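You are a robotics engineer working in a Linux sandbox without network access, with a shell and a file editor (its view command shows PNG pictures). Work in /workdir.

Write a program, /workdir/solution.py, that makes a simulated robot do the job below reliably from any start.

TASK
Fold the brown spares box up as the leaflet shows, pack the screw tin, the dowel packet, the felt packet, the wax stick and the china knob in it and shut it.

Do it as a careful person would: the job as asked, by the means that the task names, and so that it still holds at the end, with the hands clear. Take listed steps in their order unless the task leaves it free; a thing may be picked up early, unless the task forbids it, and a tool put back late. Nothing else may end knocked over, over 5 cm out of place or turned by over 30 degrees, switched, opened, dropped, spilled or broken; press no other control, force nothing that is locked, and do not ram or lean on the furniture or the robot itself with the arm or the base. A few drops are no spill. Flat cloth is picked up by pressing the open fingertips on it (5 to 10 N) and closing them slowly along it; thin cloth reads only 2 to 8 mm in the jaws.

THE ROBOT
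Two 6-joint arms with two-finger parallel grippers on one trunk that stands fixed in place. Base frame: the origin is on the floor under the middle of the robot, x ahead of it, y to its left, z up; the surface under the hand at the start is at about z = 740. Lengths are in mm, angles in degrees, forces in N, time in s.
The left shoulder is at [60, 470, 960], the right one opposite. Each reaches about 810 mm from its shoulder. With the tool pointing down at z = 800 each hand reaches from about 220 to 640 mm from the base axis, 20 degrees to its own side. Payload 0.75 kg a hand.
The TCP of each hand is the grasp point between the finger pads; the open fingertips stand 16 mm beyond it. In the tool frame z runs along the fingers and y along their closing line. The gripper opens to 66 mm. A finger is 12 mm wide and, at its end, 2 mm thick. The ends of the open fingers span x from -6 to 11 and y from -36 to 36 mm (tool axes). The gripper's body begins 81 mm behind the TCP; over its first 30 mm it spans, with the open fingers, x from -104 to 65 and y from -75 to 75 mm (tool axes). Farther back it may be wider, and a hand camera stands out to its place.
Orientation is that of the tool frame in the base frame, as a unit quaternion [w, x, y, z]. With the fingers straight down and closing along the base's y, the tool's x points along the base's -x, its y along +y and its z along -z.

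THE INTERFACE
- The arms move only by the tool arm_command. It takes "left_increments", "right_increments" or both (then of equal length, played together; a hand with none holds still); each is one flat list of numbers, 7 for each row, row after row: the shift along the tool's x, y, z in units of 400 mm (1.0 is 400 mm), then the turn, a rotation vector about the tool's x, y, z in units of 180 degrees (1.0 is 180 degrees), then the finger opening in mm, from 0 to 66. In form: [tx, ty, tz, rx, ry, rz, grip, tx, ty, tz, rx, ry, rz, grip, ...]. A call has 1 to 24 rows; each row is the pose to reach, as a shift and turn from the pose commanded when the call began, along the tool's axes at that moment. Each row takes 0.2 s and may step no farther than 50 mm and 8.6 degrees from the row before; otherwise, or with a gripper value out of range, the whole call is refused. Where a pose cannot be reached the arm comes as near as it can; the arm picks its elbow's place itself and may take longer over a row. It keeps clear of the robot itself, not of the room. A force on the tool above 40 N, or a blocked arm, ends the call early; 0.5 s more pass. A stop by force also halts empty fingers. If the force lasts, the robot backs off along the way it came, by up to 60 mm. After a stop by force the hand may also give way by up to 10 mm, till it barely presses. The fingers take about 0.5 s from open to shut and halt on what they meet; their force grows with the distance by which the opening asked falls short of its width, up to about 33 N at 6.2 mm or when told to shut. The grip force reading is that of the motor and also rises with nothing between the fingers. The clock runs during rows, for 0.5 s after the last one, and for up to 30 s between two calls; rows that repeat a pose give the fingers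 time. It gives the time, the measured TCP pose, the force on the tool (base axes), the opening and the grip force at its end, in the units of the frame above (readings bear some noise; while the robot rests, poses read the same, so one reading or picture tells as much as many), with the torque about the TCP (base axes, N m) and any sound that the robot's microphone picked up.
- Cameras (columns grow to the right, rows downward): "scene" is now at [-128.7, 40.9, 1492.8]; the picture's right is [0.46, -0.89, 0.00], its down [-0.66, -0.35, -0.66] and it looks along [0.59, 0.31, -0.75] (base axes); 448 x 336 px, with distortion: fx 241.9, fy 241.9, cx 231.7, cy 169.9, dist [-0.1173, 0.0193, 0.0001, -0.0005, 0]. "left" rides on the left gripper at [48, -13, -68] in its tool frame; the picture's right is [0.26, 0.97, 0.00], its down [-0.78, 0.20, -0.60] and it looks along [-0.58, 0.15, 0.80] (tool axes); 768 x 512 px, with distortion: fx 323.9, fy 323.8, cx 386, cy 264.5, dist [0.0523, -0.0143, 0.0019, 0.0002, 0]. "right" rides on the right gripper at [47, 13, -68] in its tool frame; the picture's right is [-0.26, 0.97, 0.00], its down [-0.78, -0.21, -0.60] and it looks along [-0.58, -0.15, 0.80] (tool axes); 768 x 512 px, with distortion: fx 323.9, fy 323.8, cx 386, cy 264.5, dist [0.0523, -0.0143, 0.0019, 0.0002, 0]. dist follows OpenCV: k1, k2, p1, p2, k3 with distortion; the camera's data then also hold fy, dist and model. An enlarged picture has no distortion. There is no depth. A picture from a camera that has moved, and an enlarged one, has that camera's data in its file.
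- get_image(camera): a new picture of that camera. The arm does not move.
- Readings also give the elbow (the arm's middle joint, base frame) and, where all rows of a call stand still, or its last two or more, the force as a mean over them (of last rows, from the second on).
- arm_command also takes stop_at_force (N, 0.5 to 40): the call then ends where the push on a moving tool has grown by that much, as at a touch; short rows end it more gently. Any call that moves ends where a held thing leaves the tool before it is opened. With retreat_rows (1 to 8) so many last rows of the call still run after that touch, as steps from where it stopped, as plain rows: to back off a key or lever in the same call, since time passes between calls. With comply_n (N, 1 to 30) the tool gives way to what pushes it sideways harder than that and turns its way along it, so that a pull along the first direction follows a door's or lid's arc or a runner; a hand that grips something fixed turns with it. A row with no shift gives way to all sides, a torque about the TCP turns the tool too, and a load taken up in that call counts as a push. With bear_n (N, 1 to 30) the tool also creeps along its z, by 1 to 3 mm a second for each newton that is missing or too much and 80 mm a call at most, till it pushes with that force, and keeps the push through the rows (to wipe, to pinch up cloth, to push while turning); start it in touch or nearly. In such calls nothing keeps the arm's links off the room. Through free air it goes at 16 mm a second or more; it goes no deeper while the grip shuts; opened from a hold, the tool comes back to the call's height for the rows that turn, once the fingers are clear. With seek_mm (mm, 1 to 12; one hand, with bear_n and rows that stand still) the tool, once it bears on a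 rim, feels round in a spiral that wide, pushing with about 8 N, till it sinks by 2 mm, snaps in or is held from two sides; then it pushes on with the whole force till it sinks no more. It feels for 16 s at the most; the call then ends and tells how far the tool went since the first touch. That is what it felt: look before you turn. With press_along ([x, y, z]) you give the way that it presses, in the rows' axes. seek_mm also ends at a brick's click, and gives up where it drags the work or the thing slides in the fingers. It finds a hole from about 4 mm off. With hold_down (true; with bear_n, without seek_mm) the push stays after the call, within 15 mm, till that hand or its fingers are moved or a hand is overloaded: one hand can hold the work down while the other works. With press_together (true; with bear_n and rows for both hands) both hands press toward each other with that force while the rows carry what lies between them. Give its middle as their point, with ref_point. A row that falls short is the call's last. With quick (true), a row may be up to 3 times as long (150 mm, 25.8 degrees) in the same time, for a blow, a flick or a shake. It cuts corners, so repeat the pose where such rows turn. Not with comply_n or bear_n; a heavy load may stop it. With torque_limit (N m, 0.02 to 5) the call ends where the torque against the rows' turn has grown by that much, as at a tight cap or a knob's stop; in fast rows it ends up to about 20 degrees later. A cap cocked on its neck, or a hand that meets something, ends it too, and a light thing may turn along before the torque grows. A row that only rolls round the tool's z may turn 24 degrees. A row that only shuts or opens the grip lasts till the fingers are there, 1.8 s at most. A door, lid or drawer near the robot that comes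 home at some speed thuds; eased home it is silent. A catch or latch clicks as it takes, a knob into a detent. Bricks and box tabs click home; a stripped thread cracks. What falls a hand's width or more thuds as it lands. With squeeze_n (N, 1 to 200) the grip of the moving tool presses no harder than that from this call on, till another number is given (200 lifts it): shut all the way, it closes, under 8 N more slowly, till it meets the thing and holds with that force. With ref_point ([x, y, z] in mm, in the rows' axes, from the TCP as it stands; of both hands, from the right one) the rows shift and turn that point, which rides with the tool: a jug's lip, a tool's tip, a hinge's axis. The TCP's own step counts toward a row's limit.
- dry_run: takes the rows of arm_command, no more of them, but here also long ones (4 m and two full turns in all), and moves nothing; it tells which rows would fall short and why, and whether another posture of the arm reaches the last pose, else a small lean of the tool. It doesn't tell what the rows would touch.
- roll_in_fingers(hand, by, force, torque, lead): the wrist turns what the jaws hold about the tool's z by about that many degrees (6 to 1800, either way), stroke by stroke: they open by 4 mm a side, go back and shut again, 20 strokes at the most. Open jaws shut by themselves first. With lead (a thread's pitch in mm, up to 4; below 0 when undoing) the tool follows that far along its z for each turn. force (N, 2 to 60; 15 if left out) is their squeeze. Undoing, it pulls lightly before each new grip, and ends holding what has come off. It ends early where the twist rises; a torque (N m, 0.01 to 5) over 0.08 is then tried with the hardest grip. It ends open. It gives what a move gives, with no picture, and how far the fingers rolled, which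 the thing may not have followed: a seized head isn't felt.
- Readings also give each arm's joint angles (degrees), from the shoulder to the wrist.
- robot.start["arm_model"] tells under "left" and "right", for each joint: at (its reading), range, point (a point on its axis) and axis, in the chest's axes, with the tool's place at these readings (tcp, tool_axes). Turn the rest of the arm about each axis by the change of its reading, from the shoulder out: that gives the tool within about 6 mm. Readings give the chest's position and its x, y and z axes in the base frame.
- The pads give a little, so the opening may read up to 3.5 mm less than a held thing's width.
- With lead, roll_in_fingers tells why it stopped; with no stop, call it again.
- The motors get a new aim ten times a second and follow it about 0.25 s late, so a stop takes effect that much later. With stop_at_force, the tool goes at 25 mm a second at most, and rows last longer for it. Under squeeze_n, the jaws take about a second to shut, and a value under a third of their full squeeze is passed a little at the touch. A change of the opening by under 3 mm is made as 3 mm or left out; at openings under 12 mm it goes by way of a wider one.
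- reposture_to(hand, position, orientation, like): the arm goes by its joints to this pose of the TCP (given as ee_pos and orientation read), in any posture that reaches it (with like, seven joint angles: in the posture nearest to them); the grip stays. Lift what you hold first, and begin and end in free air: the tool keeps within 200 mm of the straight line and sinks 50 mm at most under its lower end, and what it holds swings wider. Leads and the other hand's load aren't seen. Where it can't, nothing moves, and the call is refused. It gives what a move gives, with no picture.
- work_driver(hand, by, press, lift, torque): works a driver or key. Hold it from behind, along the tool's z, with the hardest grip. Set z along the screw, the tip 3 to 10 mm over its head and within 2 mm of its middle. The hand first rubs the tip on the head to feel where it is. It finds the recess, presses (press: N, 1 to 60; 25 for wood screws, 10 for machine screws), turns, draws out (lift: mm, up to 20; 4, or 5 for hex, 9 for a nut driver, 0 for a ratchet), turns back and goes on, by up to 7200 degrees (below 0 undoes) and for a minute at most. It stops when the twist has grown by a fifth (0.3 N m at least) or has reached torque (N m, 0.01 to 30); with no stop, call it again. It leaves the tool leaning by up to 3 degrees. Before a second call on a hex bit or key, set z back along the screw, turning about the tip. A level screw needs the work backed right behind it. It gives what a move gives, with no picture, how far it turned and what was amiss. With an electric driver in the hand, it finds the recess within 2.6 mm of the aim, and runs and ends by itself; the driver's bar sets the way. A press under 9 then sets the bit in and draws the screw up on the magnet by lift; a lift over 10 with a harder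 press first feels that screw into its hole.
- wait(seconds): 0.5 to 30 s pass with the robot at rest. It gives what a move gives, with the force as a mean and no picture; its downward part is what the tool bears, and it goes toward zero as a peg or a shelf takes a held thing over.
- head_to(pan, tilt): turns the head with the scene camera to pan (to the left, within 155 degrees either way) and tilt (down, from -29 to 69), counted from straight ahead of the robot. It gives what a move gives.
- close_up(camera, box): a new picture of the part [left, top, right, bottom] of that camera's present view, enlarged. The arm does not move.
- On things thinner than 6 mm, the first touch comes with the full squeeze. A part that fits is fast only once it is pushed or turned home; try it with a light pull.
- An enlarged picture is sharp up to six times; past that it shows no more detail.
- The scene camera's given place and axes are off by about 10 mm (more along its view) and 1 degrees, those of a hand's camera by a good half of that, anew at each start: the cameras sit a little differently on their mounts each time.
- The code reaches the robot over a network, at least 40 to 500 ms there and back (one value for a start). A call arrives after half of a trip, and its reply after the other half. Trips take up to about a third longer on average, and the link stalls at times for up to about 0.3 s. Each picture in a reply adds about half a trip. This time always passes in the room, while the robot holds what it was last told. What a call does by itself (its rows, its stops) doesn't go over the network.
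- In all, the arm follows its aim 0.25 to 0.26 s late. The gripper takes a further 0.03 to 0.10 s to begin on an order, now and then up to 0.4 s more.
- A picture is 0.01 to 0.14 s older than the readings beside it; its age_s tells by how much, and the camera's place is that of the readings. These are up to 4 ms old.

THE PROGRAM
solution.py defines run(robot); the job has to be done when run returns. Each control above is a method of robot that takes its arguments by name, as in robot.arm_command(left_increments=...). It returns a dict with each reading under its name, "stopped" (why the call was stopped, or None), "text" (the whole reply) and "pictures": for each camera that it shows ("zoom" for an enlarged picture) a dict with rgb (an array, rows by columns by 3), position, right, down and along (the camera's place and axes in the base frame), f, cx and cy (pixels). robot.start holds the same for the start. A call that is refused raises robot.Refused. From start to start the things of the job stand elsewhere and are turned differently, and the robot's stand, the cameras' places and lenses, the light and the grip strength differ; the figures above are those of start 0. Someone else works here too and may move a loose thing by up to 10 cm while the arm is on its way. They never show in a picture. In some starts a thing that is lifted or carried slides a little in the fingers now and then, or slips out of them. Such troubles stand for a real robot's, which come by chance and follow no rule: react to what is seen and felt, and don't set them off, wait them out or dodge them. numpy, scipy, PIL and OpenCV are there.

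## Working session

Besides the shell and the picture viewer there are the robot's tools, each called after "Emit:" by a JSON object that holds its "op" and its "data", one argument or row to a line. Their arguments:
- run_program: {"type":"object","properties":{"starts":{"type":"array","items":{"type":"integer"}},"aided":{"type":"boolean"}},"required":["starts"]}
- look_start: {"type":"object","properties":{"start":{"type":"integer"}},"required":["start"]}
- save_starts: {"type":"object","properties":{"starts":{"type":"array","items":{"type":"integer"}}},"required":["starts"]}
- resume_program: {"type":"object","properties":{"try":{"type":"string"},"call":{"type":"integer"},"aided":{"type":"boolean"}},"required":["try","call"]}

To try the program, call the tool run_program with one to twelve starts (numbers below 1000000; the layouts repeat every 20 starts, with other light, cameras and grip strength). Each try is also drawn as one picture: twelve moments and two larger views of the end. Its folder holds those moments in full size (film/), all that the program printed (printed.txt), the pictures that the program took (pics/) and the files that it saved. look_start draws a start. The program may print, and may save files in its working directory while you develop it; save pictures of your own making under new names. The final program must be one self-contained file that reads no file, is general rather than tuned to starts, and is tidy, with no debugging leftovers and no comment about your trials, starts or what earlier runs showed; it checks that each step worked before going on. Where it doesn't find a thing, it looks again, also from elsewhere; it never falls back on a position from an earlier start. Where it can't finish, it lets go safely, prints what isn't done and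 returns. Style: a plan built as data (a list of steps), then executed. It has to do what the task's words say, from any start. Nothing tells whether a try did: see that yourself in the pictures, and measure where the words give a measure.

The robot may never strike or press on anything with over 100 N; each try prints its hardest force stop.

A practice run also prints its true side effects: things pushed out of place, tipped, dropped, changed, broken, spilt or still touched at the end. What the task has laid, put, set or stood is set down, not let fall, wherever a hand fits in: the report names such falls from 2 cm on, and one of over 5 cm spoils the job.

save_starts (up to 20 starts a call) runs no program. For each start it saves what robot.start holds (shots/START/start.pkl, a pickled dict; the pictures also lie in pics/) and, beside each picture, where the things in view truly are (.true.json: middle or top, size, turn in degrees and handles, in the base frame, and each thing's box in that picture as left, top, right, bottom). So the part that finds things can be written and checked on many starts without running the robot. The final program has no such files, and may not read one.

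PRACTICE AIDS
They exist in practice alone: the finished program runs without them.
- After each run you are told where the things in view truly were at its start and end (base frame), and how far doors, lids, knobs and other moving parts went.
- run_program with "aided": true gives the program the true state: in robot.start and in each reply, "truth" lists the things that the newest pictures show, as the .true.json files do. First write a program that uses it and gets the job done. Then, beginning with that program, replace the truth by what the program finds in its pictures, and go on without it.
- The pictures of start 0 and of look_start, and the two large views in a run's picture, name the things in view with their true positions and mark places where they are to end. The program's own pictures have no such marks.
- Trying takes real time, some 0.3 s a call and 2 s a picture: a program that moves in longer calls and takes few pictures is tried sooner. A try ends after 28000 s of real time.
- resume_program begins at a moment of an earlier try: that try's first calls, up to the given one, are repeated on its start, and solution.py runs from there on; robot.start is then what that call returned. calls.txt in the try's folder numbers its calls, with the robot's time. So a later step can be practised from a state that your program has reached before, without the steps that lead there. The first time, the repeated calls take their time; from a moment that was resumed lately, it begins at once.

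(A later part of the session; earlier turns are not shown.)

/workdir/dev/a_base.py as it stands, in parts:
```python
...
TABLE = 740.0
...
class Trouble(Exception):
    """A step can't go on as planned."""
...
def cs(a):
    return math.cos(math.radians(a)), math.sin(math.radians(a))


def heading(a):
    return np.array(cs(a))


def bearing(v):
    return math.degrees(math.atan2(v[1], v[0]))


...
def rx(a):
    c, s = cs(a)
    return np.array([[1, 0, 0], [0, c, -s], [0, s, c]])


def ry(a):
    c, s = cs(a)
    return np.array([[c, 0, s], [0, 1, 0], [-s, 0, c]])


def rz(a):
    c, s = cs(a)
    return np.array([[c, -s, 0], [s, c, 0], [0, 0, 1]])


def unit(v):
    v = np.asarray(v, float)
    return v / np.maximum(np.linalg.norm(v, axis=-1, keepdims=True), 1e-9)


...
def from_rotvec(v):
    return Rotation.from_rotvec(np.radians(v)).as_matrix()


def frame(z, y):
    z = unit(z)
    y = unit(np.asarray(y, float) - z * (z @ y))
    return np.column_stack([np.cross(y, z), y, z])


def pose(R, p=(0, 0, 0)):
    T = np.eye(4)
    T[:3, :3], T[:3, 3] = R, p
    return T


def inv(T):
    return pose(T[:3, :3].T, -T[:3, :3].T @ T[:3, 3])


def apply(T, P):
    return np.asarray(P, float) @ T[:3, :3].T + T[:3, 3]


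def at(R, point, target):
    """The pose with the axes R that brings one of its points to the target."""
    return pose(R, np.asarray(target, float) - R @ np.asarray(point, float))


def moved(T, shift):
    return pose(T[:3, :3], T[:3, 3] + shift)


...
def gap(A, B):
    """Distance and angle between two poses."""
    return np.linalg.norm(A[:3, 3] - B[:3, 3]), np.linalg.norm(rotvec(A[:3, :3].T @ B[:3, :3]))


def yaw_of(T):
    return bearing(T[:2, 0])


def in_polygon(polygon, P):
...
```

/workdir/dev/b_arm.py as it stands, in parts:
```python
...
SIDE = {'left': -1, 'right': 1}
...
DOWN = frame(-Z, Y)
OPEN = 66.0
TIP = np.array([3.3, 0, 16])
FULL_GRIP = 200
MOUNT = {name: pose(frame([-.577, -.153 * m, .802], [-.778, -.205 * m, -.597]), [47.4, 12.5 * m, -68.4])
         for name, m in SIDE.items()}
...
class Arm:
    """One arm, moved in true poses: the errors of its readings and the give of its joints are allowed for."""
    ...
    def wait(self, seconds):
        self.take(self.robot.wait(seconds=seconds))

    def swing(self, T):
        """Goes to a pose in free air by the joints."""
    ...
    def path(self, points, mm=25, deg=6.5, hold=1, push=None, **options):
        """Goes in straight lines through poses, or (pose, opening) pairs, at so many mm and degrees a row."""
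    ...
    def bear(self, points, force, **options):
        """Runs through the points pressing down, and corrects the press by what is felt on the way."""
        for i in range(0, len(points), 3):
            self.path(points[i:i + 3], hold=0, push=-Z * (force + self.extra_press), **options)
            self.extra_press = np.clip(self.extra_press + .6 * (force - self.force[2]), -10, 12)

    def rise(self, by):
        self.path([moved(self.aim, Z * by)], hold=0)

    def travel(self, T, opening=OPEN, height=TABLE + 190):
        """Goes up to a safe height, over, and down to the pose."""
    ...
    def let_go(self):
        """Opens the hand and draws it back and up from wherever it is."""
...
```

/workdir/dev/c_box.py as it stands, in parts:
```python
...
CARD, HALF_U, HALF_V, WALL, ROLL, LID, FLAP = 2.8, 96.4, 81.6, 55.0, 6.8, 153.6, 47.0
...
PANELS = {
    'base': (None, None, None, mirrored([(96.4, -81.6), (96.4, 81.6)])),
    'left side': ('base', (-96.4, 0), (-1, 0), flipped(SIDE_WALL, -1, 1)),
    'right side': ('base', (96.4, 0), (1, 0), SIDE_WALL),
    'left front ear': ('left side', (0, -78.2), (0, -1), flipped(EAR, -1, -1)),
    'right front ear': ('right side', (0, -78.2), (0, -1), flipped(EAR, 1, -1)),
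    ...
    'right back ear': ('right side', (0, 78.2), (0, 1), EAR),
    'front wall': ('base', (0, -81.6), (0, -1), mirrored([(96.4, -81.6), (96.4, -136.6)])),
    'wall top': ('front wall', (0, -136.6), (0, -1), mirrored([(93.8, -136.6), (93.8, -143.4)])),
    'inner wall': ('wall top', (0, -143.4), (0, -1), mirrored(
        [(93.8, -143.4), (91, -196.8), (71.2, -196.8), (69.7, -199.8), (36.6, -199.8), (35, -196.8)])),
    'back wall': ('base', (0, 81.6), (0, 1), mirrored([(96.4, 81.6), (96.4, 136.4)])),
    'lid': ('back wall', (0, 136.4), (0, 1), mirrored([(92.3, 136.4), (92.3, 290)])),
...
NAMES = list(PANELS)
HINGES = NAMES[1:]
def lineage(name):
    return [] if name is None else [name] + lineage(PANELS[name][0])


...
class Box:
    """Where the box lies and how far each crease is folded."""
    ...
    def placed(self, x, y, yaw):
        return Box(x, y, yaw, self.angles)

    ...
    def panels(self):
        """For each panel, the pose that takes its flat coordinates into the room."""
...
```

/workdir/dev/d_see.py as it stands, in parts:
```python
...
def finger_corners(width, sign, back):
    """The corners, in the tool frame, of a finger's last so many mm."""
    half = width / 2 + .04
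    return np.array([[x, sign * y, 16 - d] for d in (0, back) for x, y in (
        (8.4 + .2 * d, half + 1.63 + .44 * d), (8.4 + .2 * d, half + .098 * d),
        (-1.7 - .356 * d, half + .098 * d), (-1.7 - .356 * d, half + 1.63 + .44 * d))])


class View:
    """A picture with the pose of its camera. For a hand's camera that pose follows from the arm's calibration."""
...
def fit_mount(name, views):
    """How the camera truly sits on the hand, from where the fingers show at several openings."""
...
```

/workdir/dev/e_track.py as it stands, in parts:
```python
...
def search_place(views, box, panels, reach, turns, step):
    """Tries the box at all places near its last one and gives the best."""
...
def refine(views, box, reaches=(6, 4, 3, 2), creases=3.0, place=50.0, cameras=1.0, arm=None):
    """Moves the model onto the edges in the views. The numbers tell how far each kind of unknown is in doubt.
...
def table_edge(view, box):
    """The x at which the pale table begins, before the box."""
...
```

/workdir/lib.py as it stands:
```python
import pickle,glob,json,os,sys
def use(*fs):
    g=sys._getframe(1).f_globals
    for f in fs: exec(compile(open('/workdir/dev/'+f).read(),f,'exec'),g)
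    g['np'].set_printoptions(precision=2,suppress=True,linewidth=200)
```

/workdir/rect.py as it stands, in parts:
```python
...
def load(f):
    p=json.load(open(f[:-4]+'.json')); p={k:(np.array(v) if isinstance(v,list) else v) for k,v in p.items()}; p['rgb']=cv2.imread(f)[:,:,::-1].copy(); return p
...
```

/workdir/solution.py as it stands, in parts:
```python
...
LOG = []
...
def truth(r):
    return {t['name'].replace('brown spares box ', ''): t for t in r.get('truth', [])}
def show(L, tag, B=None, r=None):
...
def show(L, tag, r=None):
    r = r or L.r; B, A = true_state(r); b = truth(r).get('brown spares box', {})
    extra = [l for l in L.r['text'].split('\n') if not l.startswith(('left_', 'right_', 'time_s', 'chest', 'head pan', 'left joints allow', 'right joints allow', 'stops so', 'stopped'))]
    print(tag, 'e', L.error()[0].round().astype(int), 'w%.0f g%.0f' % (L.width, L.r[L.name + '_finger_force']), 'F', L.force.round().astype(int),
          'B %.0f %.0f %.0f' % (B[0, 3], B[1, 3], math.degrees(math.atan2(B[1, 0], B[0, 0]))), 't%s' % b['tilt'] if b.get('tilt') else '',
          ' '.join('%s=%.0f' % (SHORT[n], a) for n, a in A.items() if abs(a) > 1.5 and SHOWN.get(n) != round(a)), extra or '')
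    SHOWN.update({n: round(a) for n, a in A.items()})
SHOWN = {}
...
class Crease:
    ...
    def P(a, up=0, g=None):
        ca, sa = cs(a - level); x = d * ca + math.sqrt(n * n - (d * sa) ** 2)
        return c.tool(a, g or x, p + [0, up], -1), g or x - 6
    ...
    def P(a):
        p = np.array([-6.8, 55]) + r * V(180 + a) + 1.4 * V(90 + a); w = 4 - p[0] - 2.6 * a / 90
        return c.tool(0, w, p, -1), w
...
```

```bash
cd /workdir; cat > dev/f_fold.py <<'E'
# ---------------------------------------------------------------- folding

class Crease:
    """The upright plane across a crease that lies on the table: s runs outward from the crease, z up."""

    def __init__(self, arm, box, name, leans=(0, 25, 50), along=0.0):
        _, point, way, outline = PANELS[name]
        self.length = {'wall top': 60.2, 'front wall': 56.4 + ROLL * cs(box['wall top'])[0]}.get(
            name, ((np.array(outline) - point) @ way).max())
        self.deepest = 45 if name == 'wall top' else self.length + 3
        self.origin = apply(box.pose, (point[0], 222 if 'wing' in name else point[1], 0))
        self.out = box.pose[:3, :3] @ (*way, 0)
        self.turn = max((1, -1), key=lambda turn: min(arm.room(self.tool(a, 60, (-10, 0), -1, turn)) for a in leans))
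        self.origin = self.origin + along * self.tool(0, 0, (0, 0), 1)[:3, 0]

    def tool(self, lean, opening, tip, finger, turn=None):
        """The pose with the inner (-1) or outer (1) fingertip at tip, the hand leaning inward."""
        turn, (c, s) = turn or self.turn, cs(lean)
        return at(frame(s * self.out - c * Z, self.out * turn), TIP + Y * finger * turn * opening / 2,
                  self.origin + self.out * tip[0] + Z * tip[1])

    def read(self, arm, finger):
        p = apply(arm.now, TIP + Y * finger * self.turn * arm.width / 2) - self.origin
        return np.array([p @ self.out, p[2]])

    def edge(self, angle, side=1.5):
        """The flap's far edge, so much to the outer side of the card's middle."""
        return self.length * heading(angle) + side * heading(angle - 90)


def touch(arm, crease, lean, tip, finger):
    """Sets one fingertip down lightly and tells the height at which it is read there."""
    arm.path([crease.tool(lean, OPEN, (tip[0], tip[1] + 5), finger)], hold=0)
    arm.path([crease.tool(lean, OPEN, (tip[0], tip[1] - 1), finger)], mm=2, push=-Z * 6, hold=2)
    return crease.read(arm, finger)[1]


def lift(arm, c, by=42, press=16):
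    """Starts a flat flap: one finger pins the card behind the crease, the other takes the flap up by its edge."""
    n = c.length
    arm.travel(c.tool(2, OPEN, (n + 5 - OPEN, 70), -1))
    on_card = touch(arm, c, 2, (n + 1 - OPEN, 1.4), -1)
    arm.path([c.tool(2, OPEN, (n + 1 - OPEN, 7), -1)], hold=0)
    on_table = touch(arm, c, -6, (n + 7, -1.4), 1)
    level = -math.degrees(math.asin(np.clip((on_card - on_table) / OPEN, -.1, .15)))
    arm.path([c.tool(-6, OPEN, (n + 7, on_table + .4), 1)])
    arm.path([c.tool(-6, OPEN, (n - 5, on_table + .4), 1)], mm=2)
    edge = c.read(arm, 1)[0]
    pin = np.array([edge - OPEN, on_card])
    arm.path([c.tool(lean, OPEN, (edge, on_table), 1) for lean in (-6, level - .4)], deg=2, push=-Z * 8)
    arm.path([(c.tool(level - .4, OPEN - 1, pin, -1), OPEN - 6)], hold=4, squeeze_n=7, push=-Z * 14)
    inside = arm.width + 1 - n

    def leaning(lean, up=0.0, opening=None):
        ca, sa = cs(lean - level)
        span = inside * ca + math.sqrt(max(0, n * n - (inside * sa) ** 2))
        return c.tool(lean, opening or span, pin + [0, up], -1), opening or span - 6
    arm.path([leaning(level + a) for a in (1, 2, 3.5)], hold=0, push=-Z * press, squeeze_n=7)
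    arm.bear([leaning(a) for a in range(3, by + 1, 3)], press)
    arm.wait(2)
    note(arm, 'lifted')
    arm.path([leaning(by * (1 - .7 * f), 8 * f, OPEN) for f in np.linspace(.1, 1, 6)], hold=0, squeeze_n=FULL_GRIP)
    arm.path([c.tool(0, OPEN, pin + [0, 65], -1)])


def squeeze_plan(c, start, pin, top, most=44):
    """Rows of (flap angle, lean, opening) while the outer finger folds the flap toward the pinning one."""
    height, rows = (c.edge(start) - pin)[1], []
    for angle in np.arange(start, max(start, top) + .1):
        v = c.edge(angle) - pin
        lean = bearing(v) - math.degrees(math.asin(min(1, height / np.linalg.norm(v))))
        if rows and angle > 70 + rows[-1][1]:
            lean = rows[-1][1] + .6
        if rows and lean > most and angle < most + 48:
            break
        lean = min(lean, most)
        across, flare = heading(lean), .098 * (v @ heading(lean + 90))
        if angle < 95 + lean:
            opening = v @ across - flare
        else:
            opening = (c.edge(angle, 0) - pin) @ heading(angle - 90) / (across @ heading(angle - 90))
        if rows and angle > 100 and (c.edge(angle, -1.5) - pin) @ across < -flare - 1:
            break
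        rows.append((angle, lean, opening))
    kept = rows[:1]
    for row in rows[1:]:
        if abs(row[1] - kept[-1][1]) >= 4 or abs(row[2] - kept[-1][2]) >= 3.2:
            kept.append(row)
    return np.array(kept + rows[-1:])


def squeeze(arm, c, start, top):
    """Folds a raised flap on, as far as top where the fingers allow it. Tells how far that was."""
    edge = c.edge(start)
    inside = OPEN + .098 * edge[1] - edge[0]
    shift = 3 if inside < c.deepest else 0
    pin = np.array([-min(inside - 1, c.deepest), 1.5])
    plan = squeeze_plan(c, start, pin, top if pin[0] < -28 else min(top, 122))
    pin[0] -= shift
    over = edge[0] + 7 - OPEN
    arm.travel(c.tool(-1, OPEN, (over, max(70, edge[1] + 12)), -1))
    arm.path([c.tool(-1, OPEN, (over, max(5, edge[1] - 8)), -1)], mm=15, hold=0)
    arm.path([c.tool(-1, OPEN, pin + [0, 3.5], -1)], mm=4)
    arm.path([c.tool(0, OPEN, pin, -1)], mm=2)
    arm.path([c.tool(0, OPEN, pin, -1)], push=-Z * 16)
    for part, grip in ((plan[plan[:, 0] < 100], 9), (plan[plan[:, 0] >= 100], 20)):
        arm.bear([(c.tool(lean, w - 2, pin, -1), max(0, w - 3)) for _, lean, w in part], 20, squeeze_n=grip)
    arm.wait(2)
    reached, lean, w = plan[-1]
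    note(arm, 'sq%.0f' % reached)
    arm.path([(c.tool(lean * (1 - .75 * f), w + (OPEN - w) * f, pin, -1), w + (OPEN - w) * f)
              for f in np.linspace(0, 1, 9)], hold=0, push=-Z * 8, squeeze_n=FULL_GRIP)
    arm.path([c.tool(lean * .2, OPEN, pin + [0, 15], -1), c.tool(0, OPEN, (max(-40, pin[0]), 70), -1)])
    return reached


def ear_plan(box, name, top):
    """Rows of (pose, opening, ear angle) while one finger pins the base and the other sweeps the ear round."""
    side, (_, v0), (_, sv), outline = PANELS[name]
    su, start = np.sign(outline[0][0]), max(0, box[name])
    turn, to_side = -su * sv, inv(box.panels()[side])

    def polar(radius, angle):
        return np.array([su * (HALF_U - radius * cs(angle)[1]), v0 + sv * radius * cs(angle)[0], 1.5])
    room = min(1, (64.5 - 53 * max(0, cs(box[side])[0])) / 70)
    pinned_at = min(start + min(50, math.degrees(math.asin(room))), 105)
    pin, rows = polar(70, pinned_at), []
    for angle in np.arange(start - 40, 170, 2.0):
        across = polar(np.interp(angle - pinned_at, (10, 50), (46, 44)), angle) - pin
        opening = np.linalg.norm(across)
        if opening > OPEN and angle > pinned_at:
            break
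        if opening > OPEN + 1.5:
            continue
        opening, (c, s) = min(opening, OPEN), cs(2)
        R = frame(s * unit(across) - c * Z, across * turn) @ ry(np.interp(angle, (52, 80), (14, 0)))
        T = box.pose @ at(R, (-1.7, -turn * opening / 2, 16), pin)
        F = apply(to_side @ T, np.concatenate([finger_corners(opening, turn, d)[4:] for d in range(2, 66, 3)]))
        radius = np.hypot(F[:, 2], F[:, 1] - v0)
        pushed = np.degrees(np.arctan2(F[:, 2], sv * (F[:, 1] - v0)) + 1.4 / radius)
        rows.append((T, opening, np.where(in_polygon(outline, np.column_stack([F[:, 0], v0 + sv * radius])), pushed, -99).max()))
        if rows[-1][2] >= top:
            break
    return turn, rows


def sweep_ear(arm, box, name, top=148, press=22):
    turn, plan = ear_plan(box, name, top)
    plan = list(itertools.takewhile(lambda row: arm.room(row[0]) > 5, plan))
    if not plan:
        raise Trouble(f'the {name} is out of reach')
    kept = plan[:1]
    for row in plan[1:]:
        if abs(row[1] - kept[-1][1]) >= 3.1 or gap(row[0], kept[-1][0])[1] > 5:
            kept.append(row)
    kept.append(plan[-1])
    T, opening, _ = plan[0]
    aside = T[:3, 1] * turn * [9, 9, 0]
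    arm.travel(moved(T, Z * 70 + aside), opening)
    arm.path([moved(T, Z * 40 + aside), moved(T, Z * 8)], mm=10, hold=0, squeeze_n=FULL_GRIP)
    arm.path([T], mm=3)
    arm.path([T], push=-Z * press)
    arm.bear([row[:2] for row in kept], press)
    arm.wait(2)
    note(arm, 'ear%.0f' % plan[-1][2])
    arm.path([row[:2] for row in kept[::-1] if row[2] > .6 * plan[-1][2] - 15] or [arm.aim], push=-Z * 8, hold=0)
    arm.rise(75)


def roll_over(arm, box, spot=42, drag=10, opening=60):
    """Draws the front wall upright by the inner wall, turns that down behind the ears and pinches its tabs home."""
    c = Crease(arm, box, 'front wall', along=10)
    wall, roof = box['front wall'], box['front wall'] + box['wall top'] + box['inner wall']

    def on_roof(f):
        slope = roof + (180 - roof) * f
        return WALL * heading(wall + (90 - wall) * f) + spot * heading(slope) + 1.4 * heading(slope - 90) - [drag * f, 0]
    arm.travel(c.tool(-6, opening, on_roof(0) + [8, 20], -1), opening)
    arm.path([c.tool(-6, opening, on_roof(0) + [2, 3], -1)], mm=5, squeeze_n=FULL_GRIP)
    arm.path([c.tool(-6, opening, on_roof(f), -1) for f in np.linspace(0, 1, 9)], mm=5, deg=3, hold=0)
    note(arm, 'roof')
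    c.origin = c.origin - 5 * c.out
    radius = -ROLL - c.read(arm, -1)[0]

    def turned_down(a):
        tip = np.array([-ROLL, WALL]) + radius * heading(180 + a) + 1.4 * heading(90 + a)
        span = 4 - tip[0] - 2.6 * a / 90
        return c.tool(0, span, tip, -1), span
    for a in (10, 20, 35, 50, 65):
        arm.path([turned_down(a - 5), turned_down(a)], mm=5, deg=3, hold=0, push=-Z * (5 if a < 60 else 0))
        note(arm, 'a%d' % a)
    pinch_tabs(arm, c)


def pinch_tabs(arm, c):
    """Pinches the two front walls together at their feet till the tabs have slid over the base to their slots."""
    arm.path([(c.tool(0, 34, (2, z), 1), 34) for z in (12, 4)], mm=5, hold=0, squeeze_n=FULL_GRIP)
    arm.path([(c.tool(0, 26, (2, 4), 1), 24), (c.tool(0, 18, (2, 4), 1), 0)], mm=5, hold=3)
    for i in range(20):
        if arm.width < 12:
            break
        arm.wait(3)
    note(arm, 'pinch%d' % i)
    arm.path([(arm.aim, 40)], hold=2)
    note(arm, 'open')
    arm.rise(90)


def take_wall(arm, box, name, leans=(0,)):
    """Pinches a standing wall. Gives the hand's pose in the box's frame."""
    c = Crease(arm, box, name, leans)
    middle = -ROLL / 2 if name == 'front wall' else 0
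    over = middle + 40 * cs(box[name])[0]
    arm.travel(c.tool(0, 0, (over, 75), 1), 40)
    arm.path([c.tool(0, 0, (over, 25), 1)], mm=12, hold=0)
    arm.path([(c.tool(0, 0, (middle, 25), 1), 0)], hold=5, squeeze_n=12)
    if arm.width < 1 or arm.width > 14:
        raise Trouble(f'the {name} is not between the fingers')
    return inv(box.pose) @ arm.aim


def release_wall(arm):
    arm.path([(arm.aim, 36)], hold=2, squeeze_n=FULL_GRIP)
    arm.rise(60)


def slide(arm, box, name, goal):
    """Slides the box over the table by one of its walls."""
    hold = take_wall(arm, box, name)
    arm.path([goal.pose @ hold], mm=15, deg=3)
    release_wall(arm)


def tip_up(arm, box, top=100):
    """Creases the back wall, which lies on the table, by tipping the box over it and back."""
    hold = take_wall(arm, box, 'front wall', (0, -45, -top))
    arm.path([(arm.aim, 0)], squeeze_n=FULL_GRIP)
    hinge = np.array([0, HALF_V, 0])
    way = [box.pose @ at(rx(-a), hinge, hinge - Z * min(3, .15 * a)) @ hold for a in range(0, top + 1, 5)]
    arm.path(way[1:])
    note(arm, 'tipped')
    arm.path(way[::-1])
    release_wall(arm)


def shut_lid(arm, box):
    """Pushes the lid over with one finger, and with the other folds its flap in behind the front wall."""
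    c = Crease(arm, box, 'back wall', (-20, 0, 40))

    def on_lid(wall, lid, radius=LID):
        return WALL * heading(wall) + radius * heading(wall + lid) + CARD / 2 * heading(wall + lid - 90)

    def pushing(lean, wall, lid, radius):
        return c.tool(lean, OPEN, on_lid(wall, lid, radius), 1), OPEN

    def pinching(lid, flap, radius=132, down=33):
        back = on_lid(90, lid, radius)
        span = back - (on_lid(90, lid) - CARD / 2 * (heading(lid) - heading(lid + flap)) + down * heading(90 + lid + flap))
        opening = min(OPEN, np.linalg.norm(span))
        return c.tool(bearing(span), opening, back, 1), opening

    def go(points, tag, **options):
        arm.path(points, mm=10, deg=4, hold=0, **options)
        note(arm, tag)
    wall, flap, end = box['back wall'], box['lid flap'], on_lid(box['back wall'], box['lid'])
    arm.travel(c.tool(-15, OPEN, end + [30, 60], 1), height=TABLE + 260)
    arm.path([c.tool(-20, OPEN, end + [5, -22], 1)], squeeze_n=FULL_GRIP)
    go([c.tool(-20, OPEN, on_lid(a, 8) - [8, 20], 1) for a in np.linspace(wall, max(wall, 55), 4)], 'b55')
    go([pushing(-20, 65, 10, 138), pushing(-15, 78, 11, 137), pushing(-10, 90, 13, 136)], 'b90')
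    go([pushing(-8, 90, a, 136) for a in range(20, 46, 5)], 'l45')
    go([pushing(-12, 90, 55, 135), pinching(58, flap - 27, 134, 36), pinching(60, flap - 12, 133, 34)], 'over')
    go([pinching(np.interp(a, (75, 112), (61, 66)), a) for a in (*np.linspace(flap, 112, 7), 112, 112)], 'flap')
    go([pinching(a, 112) for a in (69, 72, 76)], 'in')
    go([pushing(15, 90, 77, 132)] * 2 + [pushing(8, 90, a, 132) for a in (83, 91, 91, 91)], 'shut')
    arm.path([moved(arm.aim, Z * 100)], mm=8)


E
cat > dev/g_job.py <<'E'
# ---------------------------------------------------------------- the job

SIGHT = unit([-.21, .055, 1.085])
PARKED = {'left': pose(DOWN, (330, 560, 1080)), 'right': pose(DOWN, (350, -450, 1000))}
# Camera place, point looked at and turn of the hand, about the middle of the blank.
CALIBRATION_VIEWS = {
    'left': [((-120, 0, 330), (-60, 0), -15), ((-200, -60, 260), (20, 0), -15), ((50, 40, 260), (-90, 0), -15),
             ((0, -150, 300), (0, -100), 75), ((0, -230, 240), (0, -20), 75), ((-150, 60, 260), (20, 130), 75),
             ((20, 0, 300), (-10, 0), 140), ((-120, 120, 260), (0, 0), 140), ((-60, -170, 260), (0, 0), -150),
             ((-160, -50, 260), (20, -100), -105), ((0, 200, 280), (0, 140), -105), ((0, 250, 240), (0, 30), -105)],
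}
# The same for a look at the box, in its own frame.
LOOKS = [((-170, -50, 330), (-50, 0), -15), ((-10, 150, 320), (60, 60), -15), ((20, -190, 290), (0, -70), 75)]


def view_pose(arm, eye, target, turn):
    """The hand's pose that shows the target in the part of the picture that the fingers leave free."""
    sight = SIGHT * [1, -SIDE[arm.name], 1]
    R = rz(turn) @ DOWN
    now, wanted = R @ sight, unit(target - eye)
    R = from_rotvec(unit(np.cross(now, wanted)) * math.degrees(math.acos(min(1, now @ wanted)))) @ R
    return at(R, arm.mount[:3, 3], eye)


class Job:
    def __init__(self, robot):
        self.robot = robot
        self.left, self.right = Arm(robot, 'left'), Arm(robot, 'right')
        self.box = self.first = self.edge = None

    def picture(self, arm):
        arm.wait(.5)
        return View(self.robot.get_image(camera=arm.name)['pictures'][arm.name], arm)

    def pictures_from(self, arm, origin, spots):
        for eye, target, turn in spots:
            T = view_pose(arm, apply(origin, eye), apply(origin, (*target, 0)), turn + yaw_of(origin))
            if arm.room(T) > 3:
                arm.travel(T, height=min(T[2, 3], TABLE + 190))
                yield self.picture(arm)

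    def find_blank(self):
        self.right.swing(PARKED['right'])
        scene = View(self.robot.start['pictures']['scene'])
        self.box, found = find_blank(scene)
        self.edge = table_edge(scene, self.box) - self.box.x
        return found > .4

    def calibrate(self, name):
        arm = getattr(self, name)
        origin = pose(np.eye(3), apply(self.box.pose, (0, 60, 0)))
        views = []
        for view in self.pictures_from(arm, origin, CALIBRATION_VIEWS[name]):
            if not views:
                grips = [view]
                for opening in (45, 25):
                    arm.path([(arm.aim, opening)], hold=4)
                    grips.append(self.picture(arm))
                arm.path([(arm.aim, OPEN)], hold=3)
                arm.mount = fit_mount(name, grips)
                self.box = search_place([view], self.box, None, 90, np.arange(-10, 11, 2), 5)
            views.append(view)
            self.box, found = refine(views, self.box, (30, 18, 10, 6, 3) if len(views) < 6 else (8, 4), creases=0, arm=arm)
        self.box, found = refine(views, self.box, (4, 3, 2), creases=0, arm=arm)
        self.first = self.box
        self.edge += self.box.x
        print('calibrated', len(views), round(found, 2), arm.offset, arm.shift)
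        return found > .7

    def look(self, ranges=None, v=0):
        pass

    def attempt(self, move, *args):
        try:
            return move(self.left, *args)
        except Trouble as trouble:
            print(f'Trying again: {trouble}')
            self.left.let_go()

    def raise_flap(self, name, top, least):
        v = 190 if 'lid' in name else 0
        for _ in range(8):
            angle = self.box[name] + (self.box['inner wall'] if name == 'wall top' else 0)
            if angle >= least:
                return True
            crease = Crease(self.left, self.box, name, along=0 if PANELS[name][2][0] else 10)
            if angle < 7:
                self.attempt(lift, crease)
            else:
                self.attempt(squeeze, crease, angle, top)
            self.look({name: (-3, 100)}, v)
        return False

    def raise_sides(self):
        first, second = 'left side', 'right side'
        if self.box.x - self.edge < 180:
            first, second = second, first
        return (self.raise_flap(first, 150, 84) and self.centre(first, 30, 8) and self.raise_flap(second, 150, 84))

    def centre(self, wall, dy, within, yaw=0, x=None):
        """Slides the box by a wall to where there is room round it, if it is not there."""
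        goal = (x or self.edge + 180, self.first.y + dy, yaw)
        for _ in range(3):
            if math.dist(goal[:2], (self.box.x, self.box.y)) < within + 8 and abs(self.box.yaw - yaw) < 4 + within / 5:
                return True
            self.attempt(slide, self.box, wall, self.box.placed(*goal))
            self.box = self.box.placed(*goal)
            self.look()
        return False

    def fold_ear(self, name):
        for _ in range(4):
            if self.box[name] >= 76:
                return True
            self.attempt(sweep_ear, self.box, name)
            self.look({name: (-9, 110)})
        return False

    def square_side(self, name):
        for _ in range(3):
            if self.box[name] >= 85:
                return True
            self.attempt(squeeze, Crease(self.left, self.box, name), self.box[name], 95)
            self.look({name: (40, 100)})
        return self.box[name] >= 80

    def roll_front(self):
        self.attempt(roll_over, self.box)
        self.look()
        return self.box['inner wall'] > 80

    def crease_back(self):
        self.attempt(tip_up, self.box)
        self.look({'back wall': (0, 70)})
        return self.box['back wall'] > 18

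    def shut(self):
        self.attempt(shut_lid, self.box)
        self.look()
        return self.box['lid'] > 85


PLAN = [
    ('find the blank', Job.find_blank),
    ('calibrate the left arm', Job.calibrate, 'left'),
    ('raise the sides', Job.raise_sides),
    ('fold the left front ear in', Job.fold_ear, 'left front ear'),
    ('fold the right front ear in', Job.fold_ear, 'right front ear'),
    ('fold the left back ear in', Job.fold_ear, 'left back ear'),
    ('fold the right back ear in', Job.fold_ear, 'right back ear'),
    ('make room', Job.centre, 'left side', 30, 25),
    ('crease the top of the front wall', Job.raise_flap, 'wall top', 150, 82),
    ('raise the front wall', Job.raise_flap, 'front wall', 115, 59),
    ('square the left side', Job.square_side, 'left side'),
    ('square the right side', Job.square_side, 'right side'),
    ('roll the front wall over the ears', Job.roll_front),
    ('make room for the lid', Job.centre, 'front wall', -50, 8),
    ('crease the flap', Job.raise_flap, 'lid flap', 122, 64),
    ('crease the left wing', Job.raise_flap, 'left lid wing', 150, 85),
    ('crease the right wing', Job.raise_flap, 'right lid wing', 150, 85),
    ('put the box back in its place', Job.centre, 'front wall', 8, 5),
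    ('crease the back wall', Job.crease_back),
]


E
cat > dev/h_dev.py <<'E'
import pickle
np.set_printoptions(precision=1, suppress=True, linewidth=200)
def truth(r): return {t['name'].replace('brown spares box ', ''): t for t in r.get('truth', [])}
ANG = dict.fromkeys(HINGES, 0.0); GAUGE = [np.eye(4)]; LOG = []; SHOWN = {}; VERBOSE = []
SHORT = {n: ''.join(w[0] for w in n.split()) + ('d' if n == 'lid' else '') for n in NAMES}
def true_box(T):
    for n, t in T.items():
        if n in ANG and 'now' in t: ANG[n] = t['now']
    PP = Box(0, 0, 0, ANG).panels(); A = []; W = []
    if 'brown spares box' in T: A.append((0, 0, 0)); W.append(T['brown spares box']['centre'])
    for n, t in T.items():
        if n in ANG and 'pivot' in t:
            par, a, way, poly = PANELS[n]
            if all(p in T for p in lineage(par)[:-1]) and 'ear' not in n and 'wing' not in n:
                A.append(apply(PP[n], (a[0], 0, 0) if way[0] else (0, a[1], 0))); W.append(t['pivot'])
    if not A: return None
    A, W = np.array(A, float)[:, :2], np.array(W, float)[:, :2]; a, w = A - A.mean(0), W - W.mean(0)
    yaw = bearing([(a * w).sum(), (a[:, 0] * w[:, 1] - a[:, 1] * w[:, 0]).sum()]) if len(A) > 1 else T.get('brown spares box', {}).get('yaw', 0)
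    B = pose(rz(yaw), (*(W.mean(0) - rz(yaw)[:2, :2] @ A.mean(0)), 741.4))
    for hidden, child in (('front wall', 'wall top'), ('back wall', 'lid')):
        if hidden not in T and child in T:
            q = apply(inv(B), T[child]['pivot']); ANG[hidden] = bearing([abs(q[1]) - 81.6, q[2]])
    B = GAUGE[0] @ B
    return Box(B[0, 3], B[1, 3], yaw_of(B), ANG)
def changes(b):
    out = ' '.join('%s=%.0f' % (SHORT[n], a) for n, a in b.angles.items() if abs(a - SHOWN.get(n, 0)) > 2.5)
    SHOWN.update({n: a for n, a in b.angles.items() if abs(a - SHOWN.get(n, 0)) > 2.5}); return out
def note(arm, tag):
    b = true_box(truth(arm.reply)) if 'truth' in arm.reply else None
    heard = 'click ' if 'click' in arm.reply['text'] else ''
    if any(tag.startswith(v) for v in VERBOSE): print('\n ', tag, 'w%.0f' % arm.width, 'F', arm.force.round().astype(int), b and 'B %.0f %.0f %.0f' % (b.x, b.y, b.yaw), heard, end=' ')
    else: print(tag, heard, end='')
    if b: print('(%s)' % changes(b), end=' ')
def dump(job):
    job.left.robot = job.right.robot = None
    a = [dict(vars(x), reply=None) for x in (job.left, job.right)]; job.left.robot = job.right.robot = job.robot
    return dict(arms=a, box=job.box and vars(job.box), first=job.first and vars(job.first), edge=job.edge, gauge=GAUGE[0], ang=dict(ANG), calls=CALLS[0], extra={k: v for k, v in vars(job).items() if k in ('places', 'packed', 'tray', 'calibrated')})
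CALLS = [0]
class Counted:
    def __init__(s, robot): s.r = robot; s.start = robot.start; s.Refused = robot.Refused
    def __getattr__(s, n):
        def call(**kw): CALLS[0] += 1; return getattr(s.r, n)(**kw)
        return call
_picture = Job.picture
def picture(self, arm):
    v = _picture(self, arm); v.call = CALLS[0]; arm.wait(.5); v.truth = truth(arm.reply)
    LOG.append(dict(kind='view', call=v.call, hand=arm.name, q=v.q, width=v.width, lens=v.lens, truth=v.truth, offset=arm.offset, shift=arm.shift, mount=arm.mount)); return v
Job.picture = picture
def aided_look(self, ranges=None, v=0):
    views = list(self.pictures_from(self.left, self.box.pose @ pose(np.eye(3), (0, v, 0)), LOOKS)); T = {}
    for w in views: T.update(w.truth)
    b = true_box(T); LOG.append(dict(kind='look', calls=[w.call for w in views], prior=vars(self.box), true=vars(b), ranges=ranges, seen=list(T)))
    self.box = b; print('=%s' % changes(b), end=' | ')
def run(robot):
    job = Job(Counted(robot)); start = 0
    if RESUME:
        s = [e for e in pickle.load(open('/workdir/runs/%s/log.pkl' % RESUME[0], 'rb')) if e['kind'] == 'step' and e['i'] == RESUME[1]][0]; start = s['i']; CALLS[0] = s['calls']
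        for arm, a in zip((job.left, job.right), s['arms']): vars(arm).update(a, robot=job.robot, reply=robot.start)
        mk = lambda d: d and Box(d['x'], d['y'], d['yaw'], d['angles'])
        job.box, job.first, job.edge, GAUGE[0] = mk(s['box']), mk(s['first']), s['edge'], s['gauge']; ANG.update(s['ang']); SHOWN.update(ANG); vars(job).update(s['extra'])
    try:
        for i, (what, step, *args) in list(enumerate(PLAN))[start:STOP]:
            LOG.append(dict(kind='step', i=i, **dump(job))); print('\n%d@%d' % (i, CALLS[0]), end=' ')
            ok = step(job, *args)
            if what == 'calibrate the left arm' and 'truth' in robot.start:
                T = {}
                for e in LOG: T.update(e.get('truth', {}))
                b = true_box(T); GAUGE[0] = job.box.pose @ inv(b.pose)
            if not ok: print('FAILED', what); break
        else: LOG.append(dict(kind='step', i=i + 1, **dump(job))); print('\n%d@%d' % (i + 1, CALLS[0]))
    finally: pickle.dump(LOG, open('log.pkl', 'wb'))
E
cat > dev/x.py <<'E'
RESUME=None; STOP=None; VERBOSE+=['roof','a','pinch','open']
Job.look=aided_look
E
cat > b.sh <<'E'
#!/bin/bash
cd /workdir; cat dev/[a-h]_*.py dev/x.py > solution.py; python3 -m py_compile solution.py
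E
./b.sh; cat > t14.py <<'E'
from lib import *; use('a_base.py','b_arm.py','c_box.py','d_see.py','e_track.py','f_fold.py','g_job.py')
class Fake(Arm):
    def __init__(s,name): s.name=name; s.offset,s.shift,s.mount=np.zeros(6),np.zeros(3),MOUNT[name]
L=Fake('left')
for x,y,yaw in ((380,404,23),(490,310,5),(490,425,-9),(400,423,-24)):
    o=pose(np.eye(3),apply(Box(x,y,yaw).pose,(0,60,0))); out=[]
    for o,spots in ((o,CALIBRATION_VIEWS['left']),(Box(x,y,yaw).pose,LOOKS)):
      for eye,t,turn in spots:
        T=view_pose(L,apply(o,eye),apply(o,(*t,0)),turn+yaw_of(o)); P=apply(T,[[a,b,c] for a in(-104,65) for b in(-75,75) for c in(-81,-150)]+[[0,0,16],[0,0,-200]])
        out.append('%d/%d/%d'%(L.room(T),P[:,0].max()-x,P[:,2].min()-740))
    print(' '.join(out))
E
python3 t14.py
```

```text
43/26/246 18/-84/212 20/207/158 54/76/215 38/76/192 15/-84/193 41/48/212 18/-101/164 44/-27/147 15/-116/192 44/65/197 23/65/194 43/21/256 50/85/241 34/167/218
45/45/246 42/-66/212 -999/226/158 44/94/215 19/94/192 28/-66/193 25/67/212 23/-83/164 37/-9/147 41/-97/192 51/83/197 40/83/194 45/-6/256 43/143/241 -999/129/218
45/59/246 34/-51/212 -999/240/158 46/109/215 33/108/192 35/-51/193 42/81/212 38/-68/164 50/5/147 30/-83/192 46/98/197 26/98/194 54/-7/256 28/190/241 35/110/218
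47/74/246 23/-36/212 9/255/158 52/124/215 37/123/192 24/-36/193 43/96/212 27/-53/164 48/20/147 20/-68/192 45/113/197 28/113/194 38/-7/256 33/230/241 46/83/218
```

Emit:
{"op": "run_program", "data": {
  "starts": [3],
  "aided": true
}}

```text
start 3: the program ran to its end; ended at 2346 s after 1400 calls; force stops 0; side effects: none; picture: runs/083_start3/film.png
truly, at the start (base frame, mm): brown spares box middle [455.0, 399.0, 741.0], turned -17.0 degrees; screw tin middle [462.0, 111.0, 753.0], turned -85.0 degrees; brown spares box inside top [456.0, 400.0, 743.0], turned -17.0 degrees; dowel packet middle [373.0, 78.0, 753.0], turned -79.0 degrees; felt packet middle [468.0, 27.0, 752.0], turned -93.0 degrees; wax stick middle [384.0, -38.0, 752.0], turned -90.0 degrees; china knob middle [477.0, -51.0, 756.0], turned -85.0 degrees; brown spares box left front ear middle [305.0, 331.0, 741.0], turned to -0.0 degrees (shut 90.0, open 0.0); brown spares box inner wall middle [406.0, 235.0, 741.0], turned to -0.0 degrees (shut 90.0, open 0.0); brown spares box wall top middle [415.0, 264.0, 741.0], turned to -0.0 degrees (shut 90.0, open 0.0); brown spares box front wall middle [424.0, 294.0, 741.0], turned to -0.0 degrees (shut 90.0, open 0.0); flat grey tray middle [424.0, 24.0, 745.0], turned -85.0 degrees; brown spares box left side middle [336.0, 434.0, 741.0], turned to 0.0 degrees (shut 90.0, open 0.0); brown spares box right front ear middle [543.0, 260.0, 741.0], turned to -0.0 degrees (shut 90.0, open 0.0); brown spares box left back ear middle [367.0, 537.0, 741.0], turned to 0.0 degrees (shut 90.0, open 0.0); brown spares box right side middle [574.0, 363.0, 741.0], turned to 0.0 degrees (shut 90.0, open 0.0)
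truly, at the end (base frame, mm): brown spares box middle [448.0, 405.0, 741.0], turned -1.0 degrees; screw tin middle [462.0, 111.0, 753.0], turned -85.0 degrees; brown spares box inside top [448.0, 407.0, 743.0], turned -1.0 degrees; dowel packet middle [373.0, 78.0, 753.0], turned -79.0 degrees; felt packet middle [468.0, 27.0, 752.0], turned -93.0 degrees; wax stick middle [384.0, -38.0, 752.0], turned -90.0 degrees; china knob middle [477.0, -51.0, 756.0], turned -85.0 degrees; brown spares box wall top middle [447.0, 326.0, 797.0], turned to 88.2 degrees (shut 90.0, open 0.0); brown spares box front wall middle [447.0, 323.0, 769.0], turned to 89.5 degrees (shut 90.0, open 0.0); brown spares box right side middle [545.0, 404.0, 769.0], turned to 89.2 degrees (shut 90.0, open 0.0); brown spares box left side middle [351.0, 406.0, 769.0], turned to 89.1 degrees (shut 90.0, open 0.0); brown spares box right back ear middle [516.0, 485.0, 769.0], turned to 84.2 degrees (shut 90.0, open 0.0); brown spares box left back ear middle [381.0, 487.0, 769.0], turned to 84.1 degrees (shut 90.0, open 0.0); brown spares box back wall middle [449.0, 510.0, 756.0], turned to 32.6 degrees (shut 90.0, open 0.0); box leaflet middle [758.0, 205.0, 873.0], turned -92.0 degrees; brown spares box right lid wing middle [543.0, 584.0, 835.0], turned to 88.2 degrees (shut 90.0, open 0.0)
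truly, parts that move: brown spares box left front ear turns from 90 (shut) to 0 (open) degrees: -0 at the start, -27.5 to 153 on the way, 89.6 at the end; brown spares box inner wall turns from 90 (shut) to 0 (open) degrees: -0 at the start, -2.1 to 107.3 on the way, 91 at the end; brown spares box wall top turns from 90 (shut) to 0 (open) degrees: -0 at the start, -0.2 to 149.4 on the way, 88.2 at the end; brown spares box front wall turns from 90 (shut) to 0 (open) degrees: -0 at the start, -0.1 to 113.6 on the way, 89.5 at the end; brown spares box left side turns from 90 (shut) to 0 (open) degrees: 0 at the start, 0 to 146.1 on the way, 89.1 at the end; brown spares box right front ear turns from 90 (shut) to 0 (open) degrees: -0 at the start, -22.6 to 153.1 on the way, 89.6 at the end; brown spares box left back ear turns from 90 (shut) to 0 (open) degrees: 0 at the start, -27.4 to 141.1 on the way, 84.1 at the end; brown spares box right side turns from 90 (shut) to 0 (open) degrees: 0 at the start, 0 to 144.6 on the way, 89.2 at the end

0@0 
1@1 calibrated 11 0.94 [ 0.   0.2 -0.4 -1.8  0.6  2.4] [ 0.  -0.  -0.7]

2@56 lifted (ls=11) = | sq62 (ls=61) =ls=31 | sq121 (ls=120) =ls=69 | sq150 (ls=145 lfe=-25 lbe=-25) =ls=84 lfe=-10 lbe=-10 | sq150 (ls=146 lfe=-28 lbe=-27) =ls=86 lfe=-12 lbe=-12 | Trying again: the left side is not between the fingers
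= | = | lifted (rs=11) = | sq62 (rs=61) =rs=32 | sq121 (rs=122) =rs=68 | sq149 (rs=140 rfe=-11 rbe=-11) =rs=82 rfe=-0 rbe=-0 | sq149 (rs=145 rfe=-23 rbe=-23) =rs=85 rfe=-8 rbe=-8 | 
3@387 ear149 (ls=78 lfe=142) =ls=73 lfe=83 | 
4@418 ear149 (rs=94 rfe=94) = | 
5@449 ear136 (ls=79 lbe=141) =ls=74 rs=86 rfe=55 lbe=82 | 
6@480 ear150 (rs=79 rbe=144) =rs=73 rbe=84 | 
7@511 =ls=86 | 
8@531 lifted (wt=3) = | lifted (wt=34 iw=15) =wt=14 iw=-1 | sq61 (wt=49 iw=13) =wt=24 iw=1 | sq77 (wt=56 iw=9) =wt=29 iw=0 | sq83 (wt=78 iw=10) =wt=42 iw=1 | sq122 (rfe=70 wt=116 iw=10) =rfe=55 wt=65 iw=1 | sq149 (rs=76 lfe=90 rfe=90 wt=149 iw=4) =lfe=83 rfe=55 wt=85 iw=2 | 
9@731 lifted (rs=73 rfe=74 fw=49 wt=91) =rfe=55 fw=24 wt=86 | sq79 (ls=84 lfe=88 rfe=100 fw=80 wt=72) =lfe=83 rfe=58 fw=31 wt=74 | sq89 (rs=68 lfe=97 rfe=108 fw=91 wt=53 iw=-2) =lfe=83 rfe=64 fw=40 wt=74 | sq114 (ls=58 rs=58 lfe=144 rfe=144 fw=110 wt=59) =ls=69 rs=69 lfe=87 rfe=82 fw=52 wt=72 | sq115 (ls=56 rs=56 lfe=141 rfe=141 fw=110 wt=55) =ls=69 rs=69 lfe=88 rfe=84 fw=58 wt=71 | sq115 (ls=55 rs=55 lfe=152 rfe=152 fw=114 wt=52) =ls=69 rs=69 lfe=90 rfe=89 fw=62 wt=70 | 
10@898 sq95 (ls=92) =ls=86 | 
11@922 sq94 (rs=92) =rs=86 | 
12@946 
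  roof w59 F [ 0 -1  2] B 436 513 -4  (rs=89 lfe=105 rfe=105 fw=87 wt=90 iw=3) 
  a10 w50 F [-2 -1 12] B 435 512 -4  (ls=91 rs=91 wt=93 iw=6) 
  a20 w50 F [-6  2 22] B 435 512 -4  (wt=90 iw=11) 
  a35 w45 F [-11   1  30] B 437 512 -3  (wt=82 iw=25) 
  a50 w36 F [1 1 4] B 435 512 -4  (lfe=92 rfe=92 fw=90 wt=97 iw=43) 
  a65 w26 F [-1  0  4] B 437 513 -4  (iw=56) 
  pinch1 w8 F [0 0 3] B 436 515 -4  (wt=73 iw=107) 
  open w40 F [-1  0  1] B 436 515 -4 click  (wt=82 iw=97) = | 
13@973 = | 
14@993 lifted () = | lifted (lf=57) =lf=29 | sq121 (lf=126) =lf=71 | 
15@1087 lifted () = | lifted () = | lifted (llw=56) =llw=29 | sq122 (llw=124) =llw=70 | sq149 (llw=157) =llw=90 | 
16@1241 Trying again: a path leaves the reach of the arm
=rlw=6 | Trying again: a path leaves the reach of the arm
=rlw=19 | sq82 (rlw=74) =rlw=39 | sq150 (rlw=152) =rlw=88 | 
17@1356 =wt=85 iw=94 | 
18@1376 tipped (rbe=97 wt=88 bw=91) =rbe=84 iw=91 bw=33 ld=3 | 
19@1400
```

```bash
cd /workdir; ls; wc -l dev/[a-h]_*.py dev/x.py; cat b.sh; cat dev/x.py
```

```text
__pycache__
b.sh
calls.sh
dev
flat.pkl
flat2.pkl
geo.py
lib.py
mont.py
old
pics
rect.py
rect2.py
runs
shots
solution.py
start0
t1.py
t10.py
t11.py
t12.py
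t13.py
t14.py
t2.py
t3.py
t4.py
t5.py
t6.py
t7.py
t8.py
t9.py
tab.py
v
zm.sh
  127 dev/a_base.py
  217 dev/b_arm.py
  110 dev/c_box.py
  136 dev/d_see.py
  128 dev/e_track.py
  277 dev/f_fold.py
  165 dev/g_job.py
   71 dev/h_dev.py
    2 dev/x.py
 1233 total
#!/bin/bash
cd /workdir; cat dev/[a-h]_*.py dev/x.py > solution.py; python3 -m py_compile solution.py
RESUME=None; STOP=None; VERBOSE+=['roof','a','pinch','open']
Job.look=aided_look
```

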